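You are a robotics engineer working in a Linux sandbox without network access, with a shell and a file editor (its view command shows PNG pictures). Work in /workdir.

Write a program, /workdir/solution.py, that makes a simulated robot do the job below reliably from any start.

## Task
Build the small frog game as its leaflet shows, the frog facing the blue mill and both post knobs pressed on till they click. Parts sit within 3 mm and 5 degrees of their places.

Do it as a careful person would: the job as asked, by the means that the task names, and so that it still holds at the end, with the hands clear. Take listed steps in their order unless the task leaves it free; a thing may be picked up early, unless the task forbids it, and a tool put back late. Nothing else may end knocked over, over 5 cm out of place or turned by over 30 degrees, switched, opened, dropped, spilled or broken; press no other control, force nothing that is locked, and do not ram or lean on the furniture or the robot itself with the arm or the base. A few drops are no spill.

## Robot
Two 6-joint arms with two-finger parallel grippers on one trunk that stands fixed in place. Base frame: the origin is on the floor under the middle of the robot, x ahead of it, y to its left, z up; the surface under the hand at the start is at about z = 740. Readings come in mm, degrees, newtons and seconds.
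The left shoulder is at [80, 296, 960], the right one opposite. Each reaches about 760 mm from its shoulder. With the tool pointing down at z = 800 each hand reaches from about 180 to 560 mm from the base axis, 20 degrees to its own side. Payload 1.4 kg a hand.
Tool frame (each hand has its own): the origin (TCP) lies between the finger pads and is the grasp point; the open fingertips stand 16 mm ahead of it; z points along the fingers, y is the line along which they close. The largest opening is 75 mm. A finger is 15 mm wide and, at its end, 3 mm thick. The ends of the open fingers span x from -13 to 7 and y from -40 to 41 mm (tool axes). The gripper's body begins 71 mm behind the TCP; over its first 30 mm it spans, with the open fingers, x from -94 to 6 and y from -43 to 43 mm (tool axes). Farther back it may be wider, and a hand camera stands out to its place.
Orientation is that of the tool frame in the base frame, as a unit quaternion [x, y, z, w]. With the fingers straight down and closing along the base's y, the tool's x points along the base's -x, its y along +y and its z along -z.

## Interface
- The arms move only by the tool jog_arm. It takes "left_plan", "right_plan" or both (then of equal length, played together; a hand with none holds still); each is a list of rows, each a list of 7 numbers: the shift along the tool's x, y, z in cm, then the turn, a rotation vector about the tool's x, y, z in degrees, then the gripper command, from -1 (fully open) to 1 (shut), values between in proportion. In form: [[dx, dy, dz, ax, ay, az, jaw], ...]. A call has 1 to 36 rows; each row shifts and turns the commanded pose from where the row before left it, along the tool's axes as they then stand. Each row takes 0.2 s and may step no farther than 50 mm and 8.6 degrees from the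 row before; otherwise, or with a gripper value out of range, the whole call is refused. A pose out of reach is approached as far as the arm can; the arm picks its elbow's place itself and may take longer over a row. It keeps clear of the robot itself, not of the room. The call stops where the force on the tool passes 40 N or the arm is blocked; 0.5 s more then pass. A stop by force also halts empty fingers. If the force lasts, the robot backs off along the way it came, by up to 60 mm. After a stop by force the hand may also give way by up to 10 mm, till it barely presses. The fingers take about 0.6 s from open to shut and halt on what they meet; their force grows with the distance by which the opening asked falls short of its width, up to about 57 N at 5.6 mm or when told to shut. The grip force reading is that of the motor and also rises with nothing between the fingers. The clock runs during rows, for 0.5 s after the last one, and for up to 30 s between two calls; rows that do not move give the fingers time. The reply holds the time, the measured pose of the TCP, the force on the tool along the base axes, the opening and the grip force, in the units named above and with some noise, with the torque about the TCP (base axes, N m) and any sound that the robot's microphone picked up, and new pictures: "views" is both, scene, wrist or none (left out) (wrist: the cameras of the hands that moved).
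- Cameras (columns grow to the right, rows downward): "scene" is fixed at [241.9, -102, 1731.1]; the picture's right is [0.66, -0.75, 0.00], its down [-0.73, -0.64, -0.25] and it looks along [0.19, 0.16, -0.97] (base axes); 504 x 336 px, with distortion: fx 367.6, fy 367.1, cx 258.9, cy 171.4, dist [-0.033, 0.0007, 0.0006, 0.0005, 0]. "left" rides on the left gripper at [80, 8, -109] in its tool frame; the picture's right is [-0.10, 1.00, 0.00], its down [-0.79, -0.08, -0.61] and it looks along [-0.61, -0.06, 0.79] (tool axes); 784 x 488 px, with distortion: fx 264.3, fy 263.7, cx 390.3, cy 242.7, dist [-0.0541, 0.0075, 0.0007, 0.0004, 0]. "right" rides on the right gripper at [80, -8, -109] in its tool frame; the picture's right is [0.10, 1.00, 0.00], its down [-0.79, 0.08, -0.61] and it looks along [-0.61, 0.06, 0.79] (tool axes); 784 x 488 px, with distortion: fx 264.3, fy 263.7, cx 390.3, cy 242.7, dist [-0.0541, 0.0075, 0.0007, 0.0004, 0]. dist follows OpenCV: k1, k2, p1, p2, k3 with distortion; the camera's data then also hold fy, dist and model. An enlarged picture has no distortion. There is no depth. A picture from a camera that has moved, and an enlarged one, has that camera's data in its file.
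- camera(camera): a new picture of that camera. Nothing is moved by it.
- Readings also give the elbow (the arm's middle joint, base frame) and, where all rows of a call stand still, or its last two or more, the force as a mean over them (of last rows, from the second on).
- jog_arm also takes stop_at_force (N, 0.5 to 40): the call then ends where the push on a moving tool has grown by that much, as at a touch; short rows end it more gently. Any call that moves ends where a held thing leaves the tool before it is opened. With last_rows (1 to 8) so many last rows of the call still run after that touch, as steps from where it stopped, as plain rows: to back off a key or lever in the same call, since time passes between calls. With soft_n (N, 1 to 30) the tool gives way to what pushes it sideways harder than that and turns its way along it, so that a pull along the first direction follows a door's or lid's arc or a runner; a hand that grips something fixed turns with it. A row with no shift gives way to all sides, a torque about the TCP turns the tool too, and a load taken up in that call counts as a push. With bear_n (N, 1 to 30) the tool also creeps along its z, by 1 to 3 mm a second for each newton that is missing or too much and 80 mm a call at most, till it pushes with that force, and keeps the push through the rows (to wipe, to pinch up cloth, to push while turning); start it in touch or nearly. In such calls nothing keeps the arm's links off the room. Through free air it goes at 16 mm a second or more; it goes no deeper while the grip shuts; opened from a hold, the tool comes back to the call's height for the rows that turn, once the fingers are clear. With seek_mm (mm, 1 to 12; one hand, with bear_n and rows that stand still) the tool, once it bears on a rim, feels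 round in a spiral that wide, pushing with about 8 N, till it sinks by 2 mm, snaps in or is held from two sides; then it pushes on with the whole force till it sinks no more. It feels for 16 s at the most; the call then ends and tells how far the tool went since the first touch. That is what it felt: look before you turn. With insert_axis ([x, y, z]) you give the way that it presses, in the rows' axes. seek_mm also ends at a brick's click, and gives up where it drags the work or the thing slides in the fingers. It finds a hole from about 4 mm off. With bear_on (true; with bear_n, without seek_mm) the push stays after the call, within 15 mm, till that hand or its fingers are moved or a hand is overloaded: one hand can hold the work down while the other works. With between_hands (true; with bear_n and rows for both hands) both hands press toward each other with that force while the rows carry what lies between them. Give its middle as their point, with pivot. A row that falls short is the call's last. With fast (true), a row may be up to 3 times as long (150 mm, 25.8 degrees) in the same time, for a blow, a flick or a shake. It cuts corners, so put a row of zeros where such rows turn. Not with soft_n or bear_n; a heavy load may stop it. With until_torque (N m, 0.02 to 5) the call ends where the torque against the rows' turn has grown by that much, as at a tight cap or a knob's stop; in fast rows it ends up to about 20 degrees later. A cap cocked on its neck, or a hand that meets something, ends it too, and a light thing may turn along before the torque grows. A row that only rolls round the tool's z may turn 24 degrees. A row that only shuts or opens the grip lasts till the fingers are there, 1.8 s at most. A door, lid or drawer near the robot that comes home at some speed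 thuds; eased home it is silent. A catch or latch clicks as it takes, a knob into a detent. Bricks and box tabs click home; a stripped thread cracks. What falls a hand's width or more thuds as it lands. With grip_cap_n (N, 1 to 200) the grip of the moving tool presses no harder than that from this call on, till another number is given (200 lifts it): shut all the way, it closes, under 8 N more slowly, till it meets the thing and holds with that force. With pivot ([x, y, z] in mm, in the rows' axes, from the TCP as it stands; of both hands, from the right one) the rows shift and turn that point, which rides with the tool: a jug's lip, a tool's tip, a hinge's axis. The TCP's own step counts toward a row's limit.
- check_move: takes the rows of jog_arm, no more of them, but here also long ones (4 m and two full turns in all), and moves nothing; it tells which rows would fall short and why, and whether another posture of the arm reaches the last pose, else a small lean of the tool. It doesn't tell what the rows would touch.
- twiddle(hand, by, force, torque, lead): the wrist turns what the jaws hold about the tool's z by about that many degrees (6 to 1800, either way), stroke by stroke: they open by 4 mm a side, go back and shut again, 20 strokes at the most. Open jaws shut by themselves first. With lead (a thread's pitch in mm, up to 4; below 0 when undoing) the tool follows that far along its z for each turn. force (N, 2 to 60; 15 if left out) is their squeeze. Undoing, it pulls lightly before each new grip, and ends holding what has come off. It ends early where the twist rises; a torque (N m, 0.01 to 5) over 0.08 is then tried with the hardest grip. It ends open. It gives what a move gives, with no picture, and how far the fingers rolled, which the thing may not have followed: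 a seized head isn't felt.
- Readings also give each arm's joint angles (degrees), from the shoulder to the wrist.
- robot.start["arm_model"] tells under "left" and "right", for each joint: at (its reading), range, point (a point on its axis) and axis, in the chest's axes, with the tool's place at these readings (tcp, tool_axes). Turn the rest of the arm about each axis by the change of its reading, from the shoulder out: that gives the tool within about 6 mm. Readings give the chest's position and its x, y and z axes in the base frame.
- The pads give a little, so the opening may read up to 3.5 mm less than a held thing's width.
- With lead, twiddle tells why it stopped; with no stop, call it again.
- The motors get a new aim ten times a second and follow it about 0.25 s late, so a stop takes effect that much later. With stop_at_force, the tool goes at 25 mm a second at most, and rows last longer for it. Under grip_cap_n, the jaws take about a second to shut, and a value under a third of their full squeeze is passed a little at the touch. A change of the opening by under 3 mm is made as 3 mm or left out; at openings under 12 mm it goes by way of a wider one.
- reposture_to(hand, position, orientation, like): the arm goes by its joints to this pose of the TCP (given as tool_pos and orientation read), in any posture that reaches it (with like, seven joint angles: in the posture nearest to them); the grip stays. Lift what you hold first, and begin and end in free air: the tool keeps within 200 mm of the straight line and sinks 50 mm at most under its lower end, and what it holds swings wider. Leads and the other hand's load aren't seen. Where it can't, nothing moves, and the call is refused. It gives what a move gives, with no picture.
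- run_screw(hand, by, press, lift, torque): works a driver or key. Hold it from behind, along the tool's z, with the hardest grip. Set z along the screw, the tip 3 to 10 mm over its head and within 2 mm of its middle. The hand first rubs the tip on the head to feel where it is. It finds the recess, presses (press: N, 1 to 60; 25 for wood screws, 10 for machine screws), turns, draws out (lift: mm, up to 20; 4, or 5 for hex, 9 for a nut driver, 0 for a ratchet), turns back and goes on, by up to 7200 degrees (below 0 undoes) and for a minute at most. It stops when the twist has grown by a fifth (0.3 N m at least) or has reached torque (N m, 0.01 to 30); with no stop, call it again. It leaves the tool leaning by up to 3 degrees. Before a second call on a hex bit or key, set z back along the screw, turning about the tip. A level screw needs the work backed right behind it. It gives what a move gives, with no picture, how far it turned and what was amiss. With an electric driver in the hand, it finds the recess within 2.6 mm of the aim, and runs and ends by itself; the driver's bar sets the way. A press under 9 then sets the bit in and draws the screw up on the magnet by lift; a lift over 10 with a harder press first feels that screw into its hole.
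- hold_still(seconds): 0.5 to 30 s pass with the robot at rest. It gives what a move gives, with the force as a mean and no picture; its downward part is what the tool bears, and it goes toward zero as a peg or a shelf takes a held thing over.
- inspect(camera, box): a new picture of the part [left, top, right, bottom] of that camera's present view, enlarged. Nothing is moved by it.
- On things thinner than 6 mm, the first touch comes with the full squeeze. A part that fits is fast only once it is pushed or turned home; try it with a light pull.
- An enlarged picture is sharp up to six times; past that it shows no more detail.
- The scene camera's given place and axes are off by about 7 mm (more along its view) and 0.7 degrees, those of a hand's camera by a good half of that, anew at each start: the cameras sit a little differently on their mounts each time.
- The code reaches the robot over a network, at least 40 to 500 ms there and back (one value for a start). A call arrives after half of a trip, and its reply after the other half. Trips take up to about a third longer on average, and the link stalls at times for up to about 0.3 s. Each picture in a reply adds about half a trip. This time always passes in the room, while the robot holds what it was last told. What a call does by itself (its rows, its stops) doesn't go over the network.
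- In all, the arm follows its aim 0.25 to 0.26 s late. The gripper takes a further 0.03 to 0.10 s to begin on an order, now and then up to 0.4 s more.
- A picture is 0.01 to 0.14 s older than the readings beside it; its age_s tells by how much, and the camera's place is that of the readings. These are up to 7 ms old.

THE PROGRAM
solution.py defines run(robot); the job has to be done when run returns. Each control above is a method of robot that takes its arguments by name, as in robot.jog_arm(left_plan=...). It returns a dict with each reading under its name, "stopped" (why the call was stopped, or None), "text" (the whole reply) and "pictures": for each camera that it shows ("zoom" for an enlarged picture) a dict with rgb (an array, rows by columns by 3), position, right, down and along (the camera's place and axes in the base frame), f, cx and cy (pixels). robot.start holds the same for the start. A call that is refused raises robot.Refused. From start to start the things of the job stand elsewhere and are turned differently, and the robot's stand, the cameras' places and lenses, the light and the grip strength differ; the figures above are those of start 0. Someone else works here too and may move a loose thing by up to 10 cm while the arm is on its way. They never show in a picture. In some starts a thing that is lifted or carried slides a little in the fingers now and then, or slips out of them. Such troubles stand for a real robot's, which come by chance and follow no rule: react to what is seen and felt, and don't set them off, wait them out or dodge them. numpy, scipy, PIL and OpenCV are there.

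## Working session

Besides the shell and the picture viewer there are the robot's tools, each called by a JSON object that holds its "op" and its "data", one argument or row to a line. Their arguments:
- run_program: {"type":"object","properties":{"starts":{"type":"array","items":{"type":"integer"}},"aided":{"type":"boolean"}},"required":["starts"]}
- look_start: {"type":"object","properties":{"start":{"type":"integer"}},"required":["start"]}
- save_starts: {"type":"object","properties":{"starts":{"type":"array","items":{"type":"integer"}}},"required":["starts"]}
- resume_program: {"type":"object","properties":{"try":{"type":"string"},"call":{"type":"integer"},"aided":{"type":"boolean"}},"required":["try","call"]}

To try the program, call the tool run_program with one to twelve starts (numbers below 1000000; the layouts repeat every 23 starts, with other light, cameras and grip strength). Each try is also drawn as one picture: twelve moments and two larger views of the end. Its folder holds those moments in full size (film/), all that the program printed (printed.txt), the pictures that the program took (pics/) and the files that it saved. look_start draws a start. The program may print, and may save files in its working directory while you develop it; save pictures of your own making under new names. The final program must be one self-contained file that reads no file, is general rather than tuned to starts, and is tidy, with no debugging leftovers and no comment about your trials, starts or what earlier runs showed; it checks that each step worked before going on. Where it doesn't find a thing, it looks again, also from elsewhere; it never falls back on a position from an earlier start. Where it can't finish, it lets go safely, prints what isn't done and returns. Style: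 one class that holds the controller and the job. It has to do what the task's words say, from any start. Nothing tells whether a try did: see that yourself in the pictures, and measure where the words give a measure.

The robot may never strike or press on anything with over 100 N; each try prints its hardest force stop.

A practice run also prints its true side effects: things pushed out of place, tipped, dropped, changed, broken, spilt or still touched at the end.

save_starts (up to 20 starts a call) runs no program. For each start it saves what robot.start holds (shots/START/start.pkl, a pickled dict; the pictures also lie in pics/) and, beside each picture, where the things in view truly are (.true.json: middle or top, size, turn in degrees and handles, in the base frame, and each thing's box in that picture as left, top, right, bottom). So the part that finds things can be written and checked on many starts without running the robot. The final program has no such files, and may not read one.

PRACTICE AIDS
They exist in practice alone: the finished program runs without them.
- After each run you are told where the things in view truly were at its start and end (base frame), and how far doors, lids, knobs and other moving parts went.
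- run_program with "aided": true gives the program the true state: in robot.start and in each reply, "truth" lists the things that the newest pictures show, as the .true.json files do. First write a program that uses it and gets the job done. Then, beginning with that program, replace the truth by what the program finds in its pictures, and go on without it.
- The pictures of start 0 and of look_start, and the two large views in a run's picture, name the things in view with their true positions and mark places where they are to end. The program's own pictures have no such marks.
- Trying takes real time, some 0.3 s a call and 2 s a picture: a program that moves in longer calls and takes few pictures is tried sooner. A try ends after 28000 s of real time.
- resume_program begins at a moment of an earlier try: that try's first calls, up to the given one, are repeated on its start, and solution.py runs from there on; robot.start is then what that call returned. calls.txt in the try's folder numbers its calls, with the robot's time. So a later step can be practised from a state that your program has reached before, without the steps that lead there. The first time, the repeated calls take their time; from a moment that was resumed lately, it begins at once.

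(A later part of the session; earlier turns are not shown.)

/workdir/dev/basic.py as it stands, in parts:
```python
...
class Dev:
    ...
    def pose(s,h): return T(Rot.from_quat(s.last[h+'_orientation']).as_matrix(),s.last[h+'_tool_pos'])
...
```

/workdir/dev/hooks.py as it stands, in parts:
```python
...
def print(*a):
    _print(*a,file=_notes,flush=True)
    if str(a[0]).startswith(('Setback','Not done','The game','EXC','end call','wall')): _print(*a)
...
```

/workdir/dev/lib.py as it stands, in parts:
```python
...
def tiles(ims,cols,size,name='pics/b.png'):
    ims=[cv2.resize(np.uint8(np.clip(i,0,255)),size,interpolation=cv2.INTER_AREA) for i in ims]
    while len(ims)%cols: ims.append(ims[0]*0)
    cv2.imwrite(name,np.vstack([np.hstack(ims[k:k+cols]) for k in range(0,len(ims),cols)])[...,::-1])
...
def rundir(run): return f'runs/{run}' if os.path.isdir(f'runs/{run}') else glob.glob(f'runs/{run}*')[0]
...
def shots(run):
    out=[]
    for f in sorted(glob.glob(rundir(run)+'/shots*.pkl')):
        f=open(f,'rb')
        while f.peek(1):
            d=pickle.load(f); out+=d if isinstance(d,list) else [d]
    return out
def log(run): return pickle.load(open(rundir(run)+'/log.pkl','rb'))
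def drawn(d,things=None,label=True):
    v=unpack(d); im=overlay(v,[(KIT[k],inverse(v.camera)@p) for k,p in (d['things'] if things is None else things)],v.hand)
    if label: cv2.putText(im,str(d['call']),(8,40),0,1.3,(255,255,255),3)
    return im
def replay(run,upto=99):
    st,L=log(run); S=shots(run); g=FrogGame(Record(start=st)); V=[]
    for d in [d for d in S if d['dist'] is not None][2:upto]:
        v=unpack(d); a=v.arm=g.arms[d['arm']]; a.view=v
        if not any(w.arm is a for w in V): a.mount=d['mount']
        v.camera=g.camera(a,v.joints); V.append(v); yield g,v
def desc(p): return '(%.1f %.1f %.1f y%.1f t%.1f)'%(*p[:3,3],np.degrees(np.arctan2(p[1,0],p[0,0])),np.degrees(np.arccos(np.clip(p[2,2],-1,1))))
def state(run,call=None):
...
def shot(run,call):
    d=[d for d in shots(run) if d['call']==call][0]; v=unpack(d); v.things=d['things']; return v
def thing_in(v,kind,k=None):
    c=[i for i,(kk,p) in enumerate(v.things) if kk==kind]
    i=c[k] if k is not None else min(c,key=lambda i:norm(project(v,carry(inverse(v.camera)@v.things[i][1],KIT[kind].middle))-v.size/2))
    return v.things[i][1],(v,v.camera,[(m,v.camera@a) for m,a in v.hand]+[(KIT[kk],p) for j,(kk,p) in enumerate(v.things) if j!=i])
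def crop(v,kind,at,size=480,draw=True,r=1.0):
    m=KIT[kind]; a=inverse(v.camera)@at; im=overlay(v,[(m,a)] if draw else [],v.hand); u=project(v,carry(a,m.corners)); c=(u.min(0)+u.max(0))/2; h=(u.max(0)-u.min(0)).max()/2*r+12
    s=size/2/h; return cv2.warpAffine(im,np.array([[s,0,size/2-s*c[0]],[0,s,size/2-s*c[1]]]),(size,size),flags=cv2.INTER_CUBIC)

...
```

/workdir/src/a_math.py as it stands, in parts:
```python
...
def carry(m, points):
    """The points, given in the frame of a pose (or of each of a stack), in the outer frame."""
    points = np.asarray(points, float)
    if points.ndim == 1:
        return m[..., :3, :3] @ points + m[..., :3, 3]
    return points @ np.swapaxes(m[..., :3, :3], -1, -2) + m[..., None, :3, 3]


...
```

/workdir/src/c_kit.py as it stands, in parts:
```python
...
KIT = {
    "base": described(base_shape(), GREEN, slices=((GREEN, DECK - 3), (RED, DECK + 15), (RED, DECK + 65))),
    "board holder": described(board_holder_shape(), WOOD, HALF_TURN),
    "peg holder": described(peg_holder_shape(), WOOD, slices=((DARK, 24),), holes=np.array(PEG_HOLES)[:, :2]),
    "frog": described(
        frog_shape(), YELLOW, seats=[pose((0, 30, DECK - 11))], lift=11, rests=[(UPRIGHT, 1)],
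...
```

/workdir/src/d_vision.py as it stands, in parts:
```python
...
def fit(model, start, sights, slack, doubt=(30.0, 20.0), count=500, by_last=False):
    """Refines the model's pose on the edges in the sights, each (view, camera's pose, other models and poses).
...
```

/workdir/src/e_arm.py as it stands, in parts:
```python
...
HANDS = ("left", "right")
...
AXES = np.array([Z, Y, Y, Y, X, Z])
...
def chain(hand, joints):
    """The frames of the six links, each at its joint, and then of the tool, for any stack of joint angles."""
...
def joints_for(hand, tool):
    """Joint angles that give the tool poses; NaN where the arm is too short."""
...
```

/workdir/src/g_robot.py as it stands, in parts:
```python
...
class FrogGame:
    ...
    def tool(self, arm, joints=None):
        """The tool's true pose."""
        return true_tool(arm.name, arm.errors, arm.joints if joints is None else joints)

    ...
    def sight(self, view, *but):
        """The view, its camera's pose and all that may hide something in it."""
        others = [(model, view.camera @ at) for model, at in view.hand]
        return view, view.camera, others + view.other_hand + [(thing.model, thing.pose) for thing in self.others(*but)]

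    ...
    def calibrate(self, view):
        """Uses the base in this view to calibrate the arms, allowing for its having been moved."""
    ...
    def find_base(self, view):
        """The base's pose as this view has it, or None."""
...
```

```bash
cd /workdir && export OMP_NUM_THREADS=1; cat > dev/t54.py <<'E'
exec(open('dev/lib.py').read())
for run in sys.argv[1:]:
    st,L=log(run); print(run,[(i,str(o.get('heard'))[:60],str(o.get('stopped'))[:20]) for i,(n,k,o,a) in enumerate(L) if o.get('heard') or o.get('stopped')])
E
python3 dev/t54.py 037_start2 036_start1 036_start7 036_start9 037_start4 037_start10 037_start13; for r in 036_start7 036_start9 037_start4 037_start10 037_start13; do echo $r; awk '/PICK knob/{n=0} /lowered/{l=$0} /push 0.0/{n++} /push.*True/{print l, n, $0}' runs/$r/notes.txt; done; python3 - <<'E'
exec(open('/workdir/dev/lib.py').read())
st,L=log('037_start2')
for i in range(584,596):
    n,k,o,a=L[i]
    if o.get('stopped'): print(i,o['text'][:900])
print([ (i,L[i][2].get('left_finger_gap'),L[i][2].get('left_finger_force')) for i in range(533,592,3) if 'left_finger_gap' in L[i][2]])
print([(d['call'],'z' if d['dist'] is None else 'w') for d in shots('037_start2') if d['call']>525][:40])
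E
tail -32 runs/037_start2/notes.txt | head -18
```

```text
037_start2 [(520, 'snap', 'None'), (589, 'snap', 'stopped in row 6 (le')]
036_start1 [(435, 'snap', 'None'), (513, 'snap', 'None')]
036_start7 [(349, 'snap', 'None'), (395, 'snap', 'None')]
036_start9 [(362, 'snap', 'None'), (400, 'snap', 'None')]
037_start4 [(417, 'snap', 'None'), (466, 'snap', 'None')]
037_start10 [(408, 'snap', 'None'), (448, 'snap', 'None')]
037_start13 [(353, 'snap', 'None'), (395, 'snap', 'None')]
036_start7
lowered [ 2.4  0.5  1.1 -0.3 -0.5  0.2] [-1.4, 0.8, 3.0] 10   push 0.0 [ 1.4 -0.5 -2.5 -0.2 -1.1 -0.1] [-1.4, 1.3, 16.0] True
lowered [ 0.8 -0.4 -0.1 -0.  -0.2  0. ] [-1.3, -0.3, 1.6] 17   push 0.0 [ 1.   0.3 -5.9  0.1 -1.1  0.2] [-3.9, 1.3, 14.7] True
036_start9
lowered [ 0.8  0.7 -2.  -0.1  0.1  0.1] [0.3, 0.8, 1.5] 8   push 0.0 [ 0.9  1.1 -5.9 -0.8 -0.7  0.3] [-2.3, 5.6, 15.2] True
lowered [ 0.6  0.3 -2.  -0.3 -0.2 -0.1] [-4.5, -3.0, 3.5] 9   push 0.0 [-0.1  1.5 -5.6  1.  -0.1  0.1] [-7.5, -4.6, 10.7] True
037_start4
lowered [-0.7 -4.1  5.3 -1.3 -0.2 -0.4] [1.1, 1.1, 4.2] 22   push 0.0 [  0.3  -1.6 -10.9  -1.4  -0.6  -0.1] [-7.0, 4.4, 21.7] True
lowered [ 1.9 -2.6  0.9 -0.5 -0.5 -0.1] [6.6, -3.9, 4.8] 17   push 0.0 [ 1.  -1.6 -5.2 -0.9 -0.7 -0.1] [-4.6, 3.9, 11.6] True
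037_start10
lowered [ 0.8 -0.6 -0.3 -0.1  0.1 -0.3] [0.1, -0.9, 4.8] 3   push 0.0 [ 0.6 -0.6 -3.   0.  -0.9 -0.2] [-2.1, -3.2, 12.6] True
lowered [ 2.   1.1  0.5  0.2 -0.2  0.1] [-0.5, 1.1, 1.0] 16   push 0.0 [ 2.   0.4 -5.2  0.5 -1.2  0.1] [-6.8, -0.4, 21.7] True
037_start13
lowered [ 1.7 -0.7  2.4  0.2 -0.9 -0. ] [1.7, -1.1, 1.6] 7   push 0.0 [ 1.4 -1.8 -1.9 -0.2 -1.1 -0.5] [-1.8, -2.9, 9.6] True
lowered [ 2.6 -1.8 -0.  -0.6 -0.6 -0.2] [6.1, -3.6, 1.0] 13   push 0.0 [ 1.6 -1.7 -4.2 -0.7 -1.1  0.1] [-4.1, 1.8, 5.6] True
589 clock: 1245.3
left_tool_pos: [467.3, -74.2, 939.0]
left_orientation: [0.949, 0.187, 0.251, 0.034]
left_ft_force: [0.3, -0.7, 0.6]
left_moment: [-0.03, 0.01, -0.02]
left_finger_gap: 0.0
left_finger_force: 42.6
left_joint angles: [53.7, 48.3, 0.0, 55.7, 59.1, 114.3, -107.7]
left_elbow: [189.0, 125.2, 1136.0]
right_tool_pos: [278.2, -346.9, 986.1]
right_orientation: [0.103, 0.988, -0.012, 0.112]
right_ft_force: [-0.3, 0.7, -0.6]
right_moment: [0.0, 0.02, 0.02]
right_finger_gap: 40.5
right_finger_force: 0.1
right_joint angles: [-12.1, -13.1, 0.0, 113.9, 66.3, 90.0, -0.2]
right_elbow: [20.9, -291.9, 1217.2]
left joints allow a turn about the tool's z of: [10.0, -40.0]
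chest position: [0.1, -0.0, 959.9]
chest axes: [[1.0, 0.0, 0.0], [0.0, 1.0, 0.0], [0.0, 0.0, 1.0]]
heard: snap
stopped in row 6 (left hand): the held thing left the tool; the commanded pose is now the measured one
[(533, 37.8, 0.1), (545, 19.2, 56.2), (548, 19.2, 55.4), (554, 19.2, 55.7), (557, 19.2, 55.5), (560, 19.2, 55.3), (563, 19.2, 56.0), (566, 19.2, 56.2), (569, 19.2, 56.4), (572, 18.9, 55.9), (575, 18.9, 56.0), (578, 18.9, 55.8), (581, 18.9, 56.0), (584, 18.9, 56.3), (587, 18.9, 55.9), (590, 0.0, 43.9)]
[(526, 'z'), (529, 'w'), (530, 'z'), (532, 'z'), (537, 'z'), (540, 'w'), (541, 'z'), (543, 'w'), (544, 'z'), (552, 'w'), (553, 'z'), (594, 'w'), (597, 'w'), (599, 'w'), (602, 'w'), (604, 'z'), (606, 'z'), (609, 'z'), (610, 'z'), (613, 'z'), (614, 'z'), (616, 'z'), (617, 'z'), (618, 'z'), (621, 'z'), (622, 'z'), (623, 'z'), (625, 'w'), (627, 'w'), (629, 'w'), (631, 'w'), (633, 'w'), (635, 'w'), (637, 'w'), (640, 'w'), (642, 'w'), (644, 'z'), (646, 'z'), (648, 'z'), (649, 'z')]
  push 0.0 [ 1.2 -1.6 -7.3 -0.4 -1.6 -0. ] [-6.2, 3.9, 24.6] False
  push 0.0 [ 1.3 -1.7 -7.5 -0.4 -1.6  0. ] [-6.9, 5.3, 26.0] False
  push 0.0 [ 1.2 -1.8 -7.5 -0.3 -1.5 -0.1] [-7.9, 7.3, 25.5] False
  push 0.0 [ 0.8 -1.1 -9.6 -0.2 -1.4 -0.1] [-6.6, 3.7, 26.6] False
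  push 0.0 [  1.1  -1.7 -12.1  -0.1  -1.3  -0.1] [-7.8, 6.3, 25.8] False
  push 0.0 [  0.5  -1.  -15.1   0.1  -1.1  -0.2] [-7.0, 5.3, 27.4] False
Setback: the knob has slipped out of the fingers
   (call 590)
  -- search, call 592
spot knob 0.03 [660.  23. 754.]
spot knob 0.08 [629. 176. 749.]
spot knob 0.03 [647.  22. 777.]
Setback: not found: knob
   (call 662)
  -- search, call 662
spot knob 0.04 [661.  23. 760.]
spot knob 0.24 [395.  -7. 777.]
Setback: no hand can get at the knob
```

```bash
cd /workdir && export OMP_NUM_THREADS=1; cat > dev/t55.py <<'E'
exec(open('dev/lib.py').read())
def jac(h,q,point):
    fr=np.stack(chain(h,q)); ax=(fr[:6,:3,:3]@AXES[...,None])[...,0]; return np.c_[np.cross(ax,point-fr[:6,:3,3])/1000,ax]
for run in sys.argv[1:]:
  st,L=log(run)
  for i,(n,k,o,a) in enumerate(L):
    if o.get('heard')=='snap':
        h=[x for x in HANDS if x+'_plan' in k][0]; D=[];T=[]
        for j in range(i-8,i):
            n,k,o,a=L[j]
            if n!='jog_arm': continue
            rd=pose(o[h+'_tool_pos'],Rotation.from_quat(o[h+'_orientation']).as_matrix()); q=joints_for(h,rd)
            D.append(joints_for(h,a[h])-q); T.append(-jac(h,q,rd[:3,3])@np.r_[o[h+'_ft_force'],o[h+'_moment']])
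        D,T=np.array(D),np.array(T)
        print(run,h[0],'q',q.round(),'dq',D[-1].round(1),'tau',T[-1].round(1),'deg/Nm',(D*T).sum(0)/(T*T).sum(0),'M',o[h+'_moment'],'tilt %.0f'%np.degrees(np.arccos(-rd[2,2])))
E
python3 dev/t55.py 037_start2 036_start1 036_start7 036_start9 037_start4 037_start10 037_start13
```

```text
037_start2 l q [-26.  37.  57.  81.   3.  93.] dq [-0.2  4.   1.9 -1.4  1.3  0.2] tau [ 0.8  5.6  3.1 -0.2  0.1  0.1] deg/Nm [-0.25  0.7   0.63  0.55  3.51  0.13] M [0.02, 0.09, 0.03] tilt 6
037_start2 l q [-54.  50.  45.  70. -23. 108.] dq [ 0.3  9.4  5.3 -3.2 15.9  1.3] tau [ 0.4 13.4  6.5 -0.2  2.8  0. ] deg/Nm [0.12 0.7  0.83 6.16 5.61 0.8 ] M [0.47, 0.19, 0.11] tilt 28
036_start1 l q [-30.  46.  45.  56.  -3. -12.] dq [-0.2  2.7  1.2 -0.4 -0.8 -0.1] tau [ 0.3  3.2  0.8 -0.8 -0.1 -0. ] deg/Nm [-0.27  0.55  0.57 -0.12  5.71 -1.2 ] M [0.03, 0.04, -0.02] tilt 32
036_start1 r q [  7.  41.  54.  76.  -9. 103.] dq [ 1.2  8.   2.9 -4.7  4.6  0.8] tau [ 1.1 10.1  4.6 -1.   1.   0.1] deg/Nm [0.81 0.82 0.46 3.91 4.71 2.56] M [-0.17, 0.28, -0.01] tilt 12
036_start7 l q [-21.  41.  51.  73.  -2. -19.] dq [-0.2  5.   3.3 -1.5  1.3 -0.6] tau [-0.4  6.2  2.9 -0.7  0.2 -0.1] deg/Nm [0.28 0.72 0.84 0.23 4.45 4.62] M [0.14, -0.1, 0.04] tilt 15
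036_start7 l q [-53.  58.  34.  77. -27. 111.] dq [ 0.4  5.2  2.6 -2.3  8.2  1. ] tau [0.9 6.9 3.4 0.  1.3 0.1] deg/Nm [0.05 0.8  0.56 0.84 5.47 1.85] M [0.04, 0.03, -0.01] tilt 29
036_start9 l q [  -6.   32.   71.   72.   17. -103.] dq [-0.9  3.5  1.8 -2.6 -4.2 -0.3] tau [-1.2  4.6  1.7 -0.8 -0.6 -0.2] deg/Nm [0.45 0.62 0.62 0.52 7.17 0.18] M [-0.05, 0.0, -0.03] tilt 18
036_start9 r q [ 21.  51.  39.  87. -18. 102.] dq [ 0.2  4.2  1.4 -1.5  3.8  0.3] tau [-0.2  4.7  1.9 -0.7  0.9  0.2] deg/Nm [0.34 0.75 0.89 0.69 4.48 0.21] M [-0.03, -0.02, -0.03] tilt 18
037_start4 l q [ -12.   54.   41.   72.   33. -106.] dq [ -0.3   7.4   3.   -2.8 -13.9  -1.7] tau [-0.6 10.3  4.8 -0.3 -2.4 -0.1] deg/Nm [0.46 0.69 0.66 2.81 5.57 5.62] M [0.04, 0.15, -0.01] tilt 35
037_start4 l q [-41.  55.  37.  37.   6.   6.] dq [ 0.1  5.3  2.3  5.5 -0.9 -0. ] tau [ 0.1  6.5  3.4  0.7 -0.2  0. ] deg/Nm [ 0.03  0.74  0.49  4.33  3.61 -0.12] M [0.03, 0.06, -0.01] tilt 51
037_start10 r q [ 7.  9. 97. 73.  4. 74.] dq [ 0.5  1.   2.5 -2.2 -0.5  0.2] tau [ 0.8  3.3  3.3  0.4  0.  -0.1] deg/Nm [ 0.9   0.31  0.85 -0.16 -1.55 -0.46] M [0.03, 0.0, -0.06] tilt 4
037_start10 r q [  6.  29.  74.  43. -10. -24.] dq [ 0.1  5.9  3.5  0.3  2.4 -0.3] tau [ 0.2  9.2  5.4  0.7  0.2 -0.1] deg/Nm [0.06 0.65 0.82 0.1  6.9  2.68] M [0.09, 0.21, 0.01] tilt 35
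037_start13 l q [-33.  41.  59.  68. -24. 106.] dq [ 0.5  1.7  1.6 -0.3  2.2  0.4] tau [ 0.8  3.6  2.4  0.4  0.6 -0.1] deg/Nm [ 0.23  0.39  0.63 -0.2   4.27 -0.81] M [0.02, 0.1, 0.01] tilt 27
037_start13 l q [-38.  49.  43.  43.   2.  -1.] dq [-0.1  3.   1.8  4.1 -0.8  0. ] tau [-0.4  2.7  0.8 -0.4  0.1 -0. ] deg/Nm [ 0.01  0.7   0.66  0.56  5.19 -0.12] M [0.01, 0.01, 0.0] tilt 44
```

```bash
cd /workdir && export OMP_NUM_THREADS=1; cat > dev/t56.py <<'E'
exec(open('dev/lib.py').read())
kind=sys.argv[1]; ims=[]
for run in sys.argv[2:]:
    S=shots(run)
    for l in open(rundir(run)+'/notes.txt'):
        if 'PICK '+kind in l:
            c=int(l.split()[2]); Zs=[d for d in S if d['call']>c and d['dist'] is None][:6]
            for k in (1,2,4):
                v=shot(run,Zs[k]['call']); at,_=thing_in(v,kind); im=crop(v,kind,at,210,k!=2,1.25); cv2.putText(im,'%s:%d'%(run.split('t')[-1],Zs[k]['call']),(2,14),0,.5,(0,255,255)); ims.append(im)
tiles(ims[:45],9,(210,210))
E
python3 dev/t56.py knob 037_start2 036_start1 036_start7 036_start9 037_start4 037_start10 037_start13
```

```text
(no output)
```

View /workdir/pics/b.png

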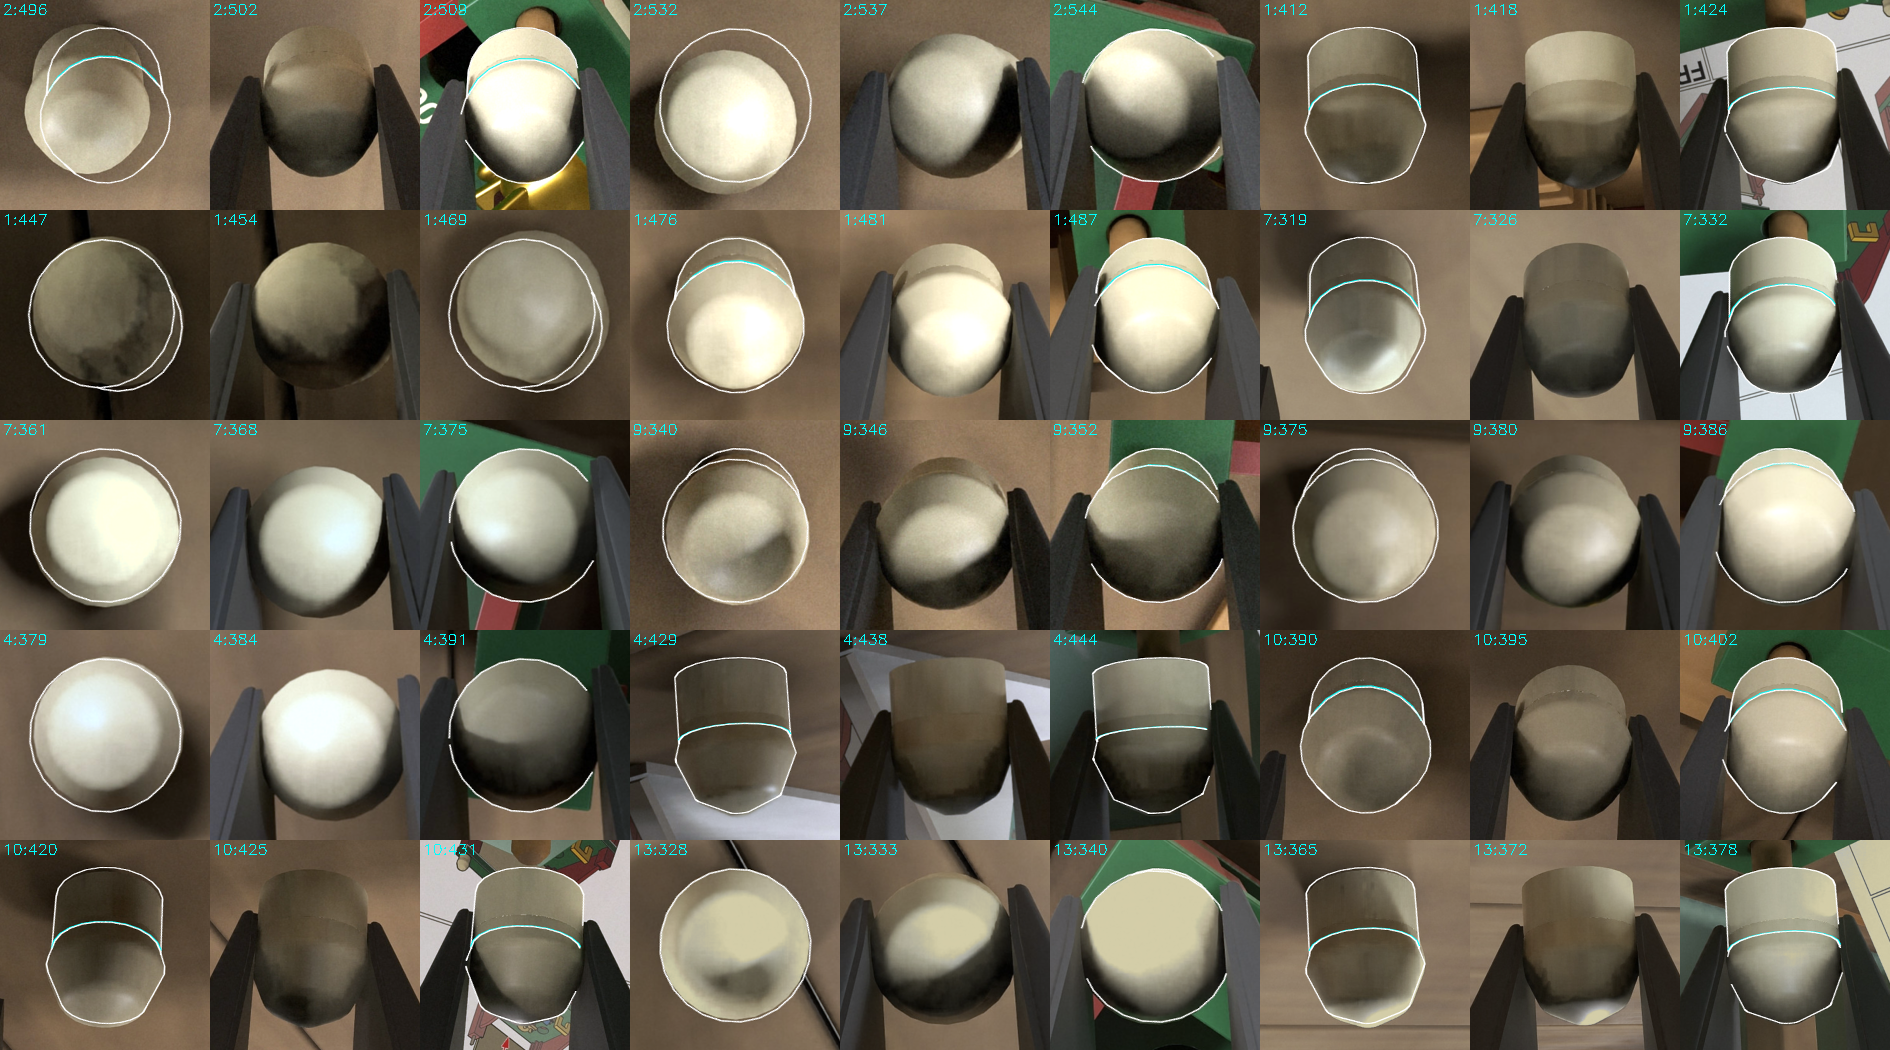

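```bash
cd /workdir && export OMP_NUM_THREADS=1; python3 - <<'E'
exec(open('/workdir/dev/lib.py').read())
run='037_start18'; st,L=log(run); g=state(run,591)
print(desc(g.base.pose))
for i in range(591,604):
    n,k,o,a=L[i]
    for h in HANDS:
        if h+'_plan' in k:
            rd=pose(o[h+'_tool_pos'],Rotation.from_quat(o[h+'_orientation']).as_matrix()); T=g.tool(g.arms[h],joints_for(h,rd))
            print(i,h,len(k[h+'_plan']),'tip',carry(T,15.5*Z).round(),'z',T[:3,2],'x',T[:3,0],'F',o[h+'_ft_force'],o['stopped'],joints_for(h,rd).round())
S=shots(run); c=[d['call'] for d in S if 591<d['call']<605]; print(c)
S6=shots('037_start6'); c6=[d for d in S6 if d['call']>290]
tiles([drawn(d) for d in S if d['call'] in c[-2:]]+[drawn(d) for d in c6[-2:]],2,(784,488))
E
```

```text
(560.5 16.8 740.0 y-91.6 t0.0)
591 right 12 tip [ 277. -340.  955.] z [ 0.11 -0.02 -0.99] x [-0.98  0.19 -0.12] F [2.7, 0.2, 1.7] None [-12. -12. 101.  79.   0.  -0.]
592 left 2 tip [279. 346. 971.] z [ 0.23  0.05 -0.97] x [-0.95 -0.2  -0.24] F [1.0, 1.7, 0.9] None [ 12. -13. 100.  80.  -0.  -0.]
593 left 13 tip [576.  79. 882.] z [ 0.23 -0.21 -0.95] x [-0.19 -0.97  0.17] F [-10.6, 2.5, -1.0] None [-16.  54.  35.  76.   9. -97.]
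595 left 4 tip [591.  74. 808.] z [ 0.24 -0.21 -0.95] x [-0.19 -0.97  0.17] F [0.5, 0.7, 1.5] None [-16.  62.  38.  65.   9. -98.]
597 left 8 tip [585.  74. 777.] z [ 0.24 -0.21 -0.95] x [-0.16 -0.97  0.17] F [2.8, 0.0, 2.4] None [ -16.   61.   46.   57.    8. -100.]
598 left 20 tip [522.  74. 793.] z [ 0.36 -0.21 -0.91] x [-0.14 -0.97  0.17] F [6.8, -1.0, 0.0] None [ -19.   41.   83.   33.    6. -104.]
599 left 14 tip [504.  75. 802.] z [ 0.4  -0.21 -0.89] x [-0.12 -0.98  0.17] F [7.1, 0.9, 2.0] None [ -20.   35.   92.   27.    4. -107.]
600 left 14 tip [495.  76. 805.] z [ 0.42 -0.21 -0.88] x [-0.12 -0.98  0.17] F [6.6, 1.4, 2.5] None [ -21.   33.   96.   24.    3. -107.]
601 left 8 tip [502.  78. 842.] z [ 0.42 -0.2  -0.89] x [-0.11 -0.98  0.17] F [0.0, -0.1, -1.1] None [ -20.   29.   91.   33.    3. -107.]
603 left 2 tip [502.  78. 843.] z [ 0.42 -0.2  -0.88] x [-0.11 -0.98  0.17] F [-0.1, -0.5, -2.1] None [ -20.   29.   91.   33.    3. -107.]
[595, 597, 603]
```

View /workdir/pics/b.png

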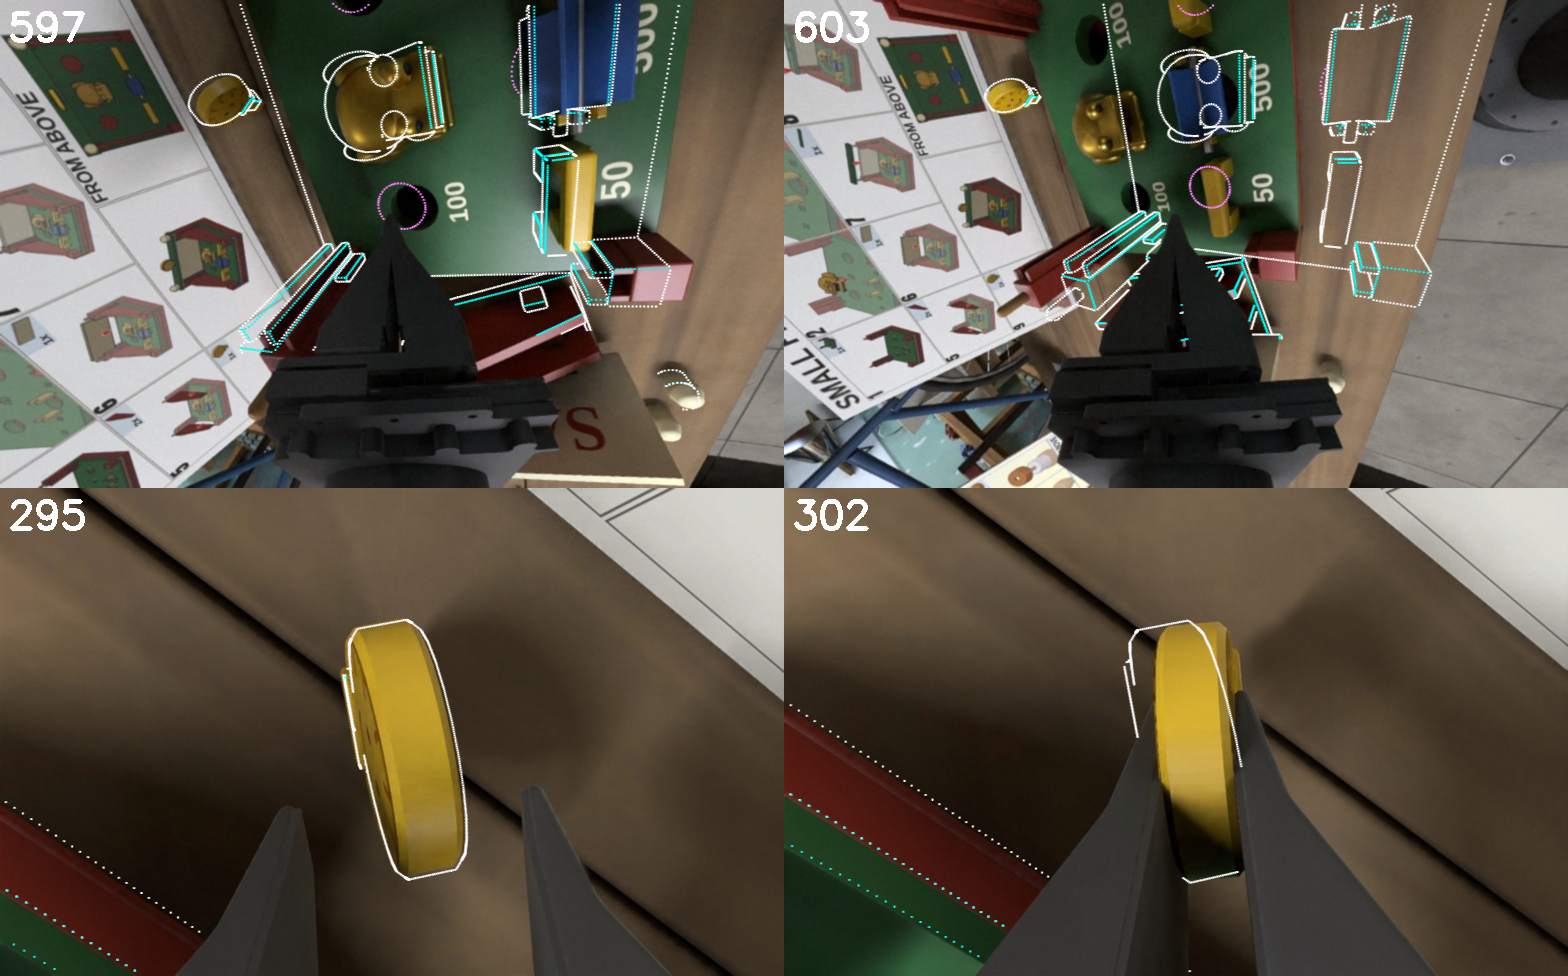

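```bash
cd /workdir && export OMP_NUM_THREADS=1; grep -v "slid?\|push" runs/037_start2/notes.txt | cut -c1-130 | awk '/call 186 /{f=1} /PICK side/{f=0} /PICK back/{f=1} /PICK rail/{f=0} f' | grep -v "in hand" | head -64; echo;  grep -v "push" runs/037_start21/notes.txt | cut -c1-130 | awk '/call 218 /{f=1} /PICK side/{f=0} f' | head -34; cat > dev/t57.py <<'E'
exec(open('dev/lib.py').read())
for g,v in replay(sys.argv[1],22):
    n=len(g.sightings); at=g.find_base(v); g.calibrate(v)
    if at is not None:
        r=fit(KIT['base'],at,[g.sight(v,g.base)],2); print(v.call,n,v.arm.name[0],desc(at),r.points,round(r.share,2),round(g.misfit),g.base_moves)
E
python3 dev/t57.py 037_start18
```

```text
== call 186 t=396 cpu=175 PICK bridge right w46 d9 sq1 c8.8 tilt 32 from (211 -112 740 y-101 t0) to (464 -240 740 y178 t0)
confirm bridge 0.8 328 [-0.1 -0.7  0.7 -0.4 -0.7 -0.2]
confirm bridge 0.78 687 [-0.1 -0.1  0.2 -0.2  0.5 -0. ]
gripped bridge 46.0 45.1 0.3
  -- put, call 197
down 0.5 2.0 [0.2, 0.4, 1.6]
confirm bridge 0.23 357 [-3.6 -7.   0.6 -2.9  0.8 -0.1]
== call 207 t=444 cpu=189 PICK bridge right w12 d4 sq1 c0.1 tilt 15 from (355 -250 741 y-157 t3) to 1
confirm bridge 0.13 455 [-6.5 -3.6 -3.9 -0.6  1.7  0.3]
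Setback: the bridge is not where it was
   (call 211)
  -- search, call 211
spot bridge 0.79 [ 367. -258.  744.]
== call 225 t=501 cpu=223 PICK bridge right w46 d12 sq1 c9.9 tilt 36 from (359 -240 748 y23 t92) to (520 -248 740 y121 t0)
confirm bridge 0.67 567 [-0.2 -0.5  1.7  0.3 -0.1 -0.4]
confirm bridge 0.32 1179 [-0.1 -0.   0.5  0.7  0.5  0. ]
gripped bridge 46.0 0.0 0.4
Setback: the bridge was not between the fingers as it should be
   (call 238)
  -- search, call 238
spot bridge 0.86 [ 468. -264.  748.]
== call 250 t=568 cpu=262 PICK bridge right w46 d12 sq1 c10.7 tilt 35 from (461 -246 747 y21 t91) to (520 -252 740 y96 t0)
confirm bridge 0.68 572 [-1.5  0.1  2.5  1.3  0.5 -0.2]
confirm bridge 0.65 1141 [ 0.3 -0.6  0.7  0.2  0.6  0. ]
gripped bridge 46.0 45.1 1.1
  -- put, call 261
down 0.5 3.5 [-2.7, 1.8, -0.2]
confirm bridge 0.47 572 [-0.7  0.7 -0.3 -0.2  0.3 -0.2]
== call 271 t=635 cpu=287 PICK bridge right w12 d9 sq1 c0.8 tilt 9 from (464 -247 740 y153 t1) to 1
confirm bridge 0.8 409 [ 1.1  1.2 -0.3 -0.   0.6  0. ]
confirm bridge 0.77 853 [-0.6 -0.1  0.5  0.1  0.   0. ]
gripped bridge 12.0 11.3 1.2
  -- put, call 282
hover bridge [ 1.6  2.8 19.6  0.2 -0.  -0.2] 3.26
entered [ 0.7  0.9  7.4  0.4 -0.2  0. ] [0.7, 0.5, 1.0]
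lowered [ 0.6  1.   0.4  0.1 -0.2  0.2] [-0.6, -2.0, -0.9]
sits bridge True 0.83 434 [ 0.   0.5 -0.1 -0.1 -0.2  0.1]
== call 365 t=832 cpu=358 PICK back board left w8 d4 sq1 c1.2 tilt 24 from (412 284 749 y176 t0) to 0
confirm back board 0.98 256 [ 2.4  1.3  2.4  0.1 -0.6 -0. ]
confirm back board 0.97 512 [ 1.4  0.6 -1.1  0.1  0.6 -0. ]
gripped back board 8.0 7.3 1.1
  -- put, call 376
watch 0.55 [ 291.4  -21.2 1132.3]
hover back board [-4.8  1.5 89.6  0.3  0.7 -0.1] 5.15
hover back board [-1.4 -0.  91.8  0.4 -0.1 -0.2] 1.74
entered [-0.6 -0.6 86.  -0.1 -0.3  0. ] [3.3, -1.1, 1.4]
hover back board [  0.4   0.4 104.7  -0.4  -0.3  -0.1] 0.76
entered [ 0.4 -0.4 88.4 -0.3 -0.5  0.2] [4.0, -0.5, 1.7]
hover back board [  0.8  -0.9 102.7  -0.7  -0.5  -0.3] 1.56
entered [ 0.9 -1.5 88.1 -0.8 -0.5 -0.1] [3.6, -1.6, 3.8]
hover back board [ -1.4  -3.6 101.7  -1.   -0.1  -0. ] 3.9
hover back board [ 0.3  1.9 93.7  0.1  0.  -0.1] 2.02
entered [ 0.9  0.3 85.6 -0.2 -0.6 -0. ] [4.7, -2.2, 1.2]
Setback: the back board does not go into its place
   (call 426)
  -- put, call 427
watch 0.57 [ 291.4  -21.2 1132.3]
hover back board [-2.2  4.2 97.2  0.2 -0.2 -0. ] 4.76
hover back board [-2.2 -0.2 94.4  0.   0.3  0.2] 2.54
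entered [-1.   0.6 86.7  0.  -0.4  0. ] [5.1, -0.8, 2.4]
hover back board [  1.3   0.6 104.   -0.6  -0.4   0. ] 1.48
entered [ 1.8  0.5 87.9 -0.1 -0.6 -0.3] [4.9, -1.8, 4.2]
lowered [ 0.5  1.2 -0.8  0.2  0.1  0.2] [0.3, -0.7, 0.7]
sits back board True 0.98 368 [-0.2 -1.2  0.4  0.  -0.4  0.1]

== call 218 t=581 cpu=213 PICK bridge right w12 d4 sq1 c2.9 tilt 42 from (394 -286 763 y85 t90) to 0
confirm bridge 0.66 471 [ 2.8 -5.2 -1.1  0.4 -0.1 -0.3]
confirm bridge 0.6 907 [ 1.  -1.4 -1.3  0.4 -0.4  0. ]
gripped bridge 12.0 11.1 4.6
  in hand 0.59 351 [ 0.7  4.4  1.  -0.3 -0.5 -0.3]
  -- put, call 232
  in hand 0.62 423 [ 0.   1.3  0.1 -1.5 -0.2 -1.7]
  in hand 0.6 421 [-0.2  0.   0.2  0.  -0.  -0.1]
hover bridge [-3.5 -0.2 20.7 -0.1 -0.  -0. ] 3.55
  in hand 0.53 422 [ 0.  -0.  -0.1 -0.  -0.1 -0.1]
hover bridge [-0.2  0.3 16.1  0.  -0.  -0.3] 0.39
entered [-0.9 -0.4  9.7  0.4  0.1  0. ] [-0.9, 0.1, 3.2]
  in hand 0.54 422 [ 0.  -0.1  0.1 -0.1  0.3  0.3]
hover bridge [-3.1 -1.4 19.9 -0.3  0.5 -0.2] 3.52
  slid? 0.49 0.53 [ 0.5 -0.7  5.4  3.   6.5  1.6]
  in hand 0.49 422 [ 0.   0.  -0.1  0.  -0.1 -0.1]
hover bridge [-0.  -0.3 17.2  0.  -0.   0.2] 0.36
entered [-0.8  0.4  9.6  0.1  0.4  0.2] [-1.0, -2.9, 6.3]
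  in hand 0.56 422 [ 0.  -0.   0.  -0.2  0.3  0.3]
hover bridge [-2.9 -0.  18.6  0.   0.8 -0. ] 2.92
entered [-1.5  1.2  9.9  0.6  0.3 -0. ] [-0.8, -1.9, 4.8]
  in hand 0.55 363 [ 0.2 -0.8 -0.5  1.2  0.3  1.6]
hover bridge [ 2.6 -1.4 20.3 -0.1  0.8 -2.5] 4.12
  slid? 0.49 0.5 [ 0.1  0.1  5.8  1.3  6.  -0.4]
  in hand 0.49 421 [-0.2  0.9  0.3 -1.2 -0.3 -1.9]
hover bridge [-1.2  0.1 17.5  0.3 -0.5  2.3] 2.21
entered [-0.6 -0.4 10.3  0.   0.2 -0. ] [-3.6, -2.6, 5.4]
Setback: the bridge does not go into its place
   (call 281)
  -- put, call 282
  slid? 0.49 0.78 [ 3.2  0.1  1.7  0.3  8.  -0. ]
  in hand 0.78 544 [ 1.5  0.1  3.9  0.3  8.  -0. ]
  in hand 0.69 567 [ 0.   0.1  0.3  0.1  1.  -0.1]
hover bridge [-0.3 -0.9 22.2 -1.2 -0.5 -0.3] 1.02
13 0 l (550.9 21.8 732.1 y-88.7 t2.5) 191 0.68 0 []
15 1 l (565.1 18.6 741.0 y-89.3 t0.3) 157 0.62 1 []
17 2 l (564.4 22.7 739.2 y-88.7 t0.4) 356 0.68 2 []
19 3 l (561.6 18.3 739.1 y-89.4 t1.1) 448 0.67 9 []
21 4 l (564.4 22.9 738.4 y-89.8 t1.0) 231 0.48 20 []
23 5 l (570.3 23.4 741.1 y-89.7 t0.2) 569 0.65 23 []
25 6 l (566.6 23.9 739.7 y-89.7 t0.3) 651 0.6 25 []
27 7 l (568.4 23.4 740.3 y-89.9 t0.0) 597 0.64 26 []
29 8 l (566.2 22.8 740.1 y-89.9 t0.2) 620 0.69 27 []
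34 9 r (590.4 20.7 752.8 y-91.8 t4.2) 161 0.54 30 []
36 10 r (564.4 36.5 741.5 y-90.3 t2.3) 346 0.46 34 []
38 11 r (541.1 13.5 743.4 y-91.1 t1.5) 122 0.67 81 []
40 12 r (558.1 12.5 729.1 y-89.7 t0.7) 179 0.8 88 []
42 13 r (548.0 25.2 739.4 y-89.7 t1.0) 663 0.59 101 []
44 14 r (551.4 19.8 739.3 y-90.2 t0.4) 663 0.56 104 []
46 15 r (554.0 16.3 740.7 y-90.2 t0.3) 620 0.69 107 []
48 16 r (555.5 18.0 741.9 y-90.4 t0.1) 620 0.67 112 []
50 17 r (551.2 19.1 739.5 y-90.3 t0.5) 645 0.53 118 []
```

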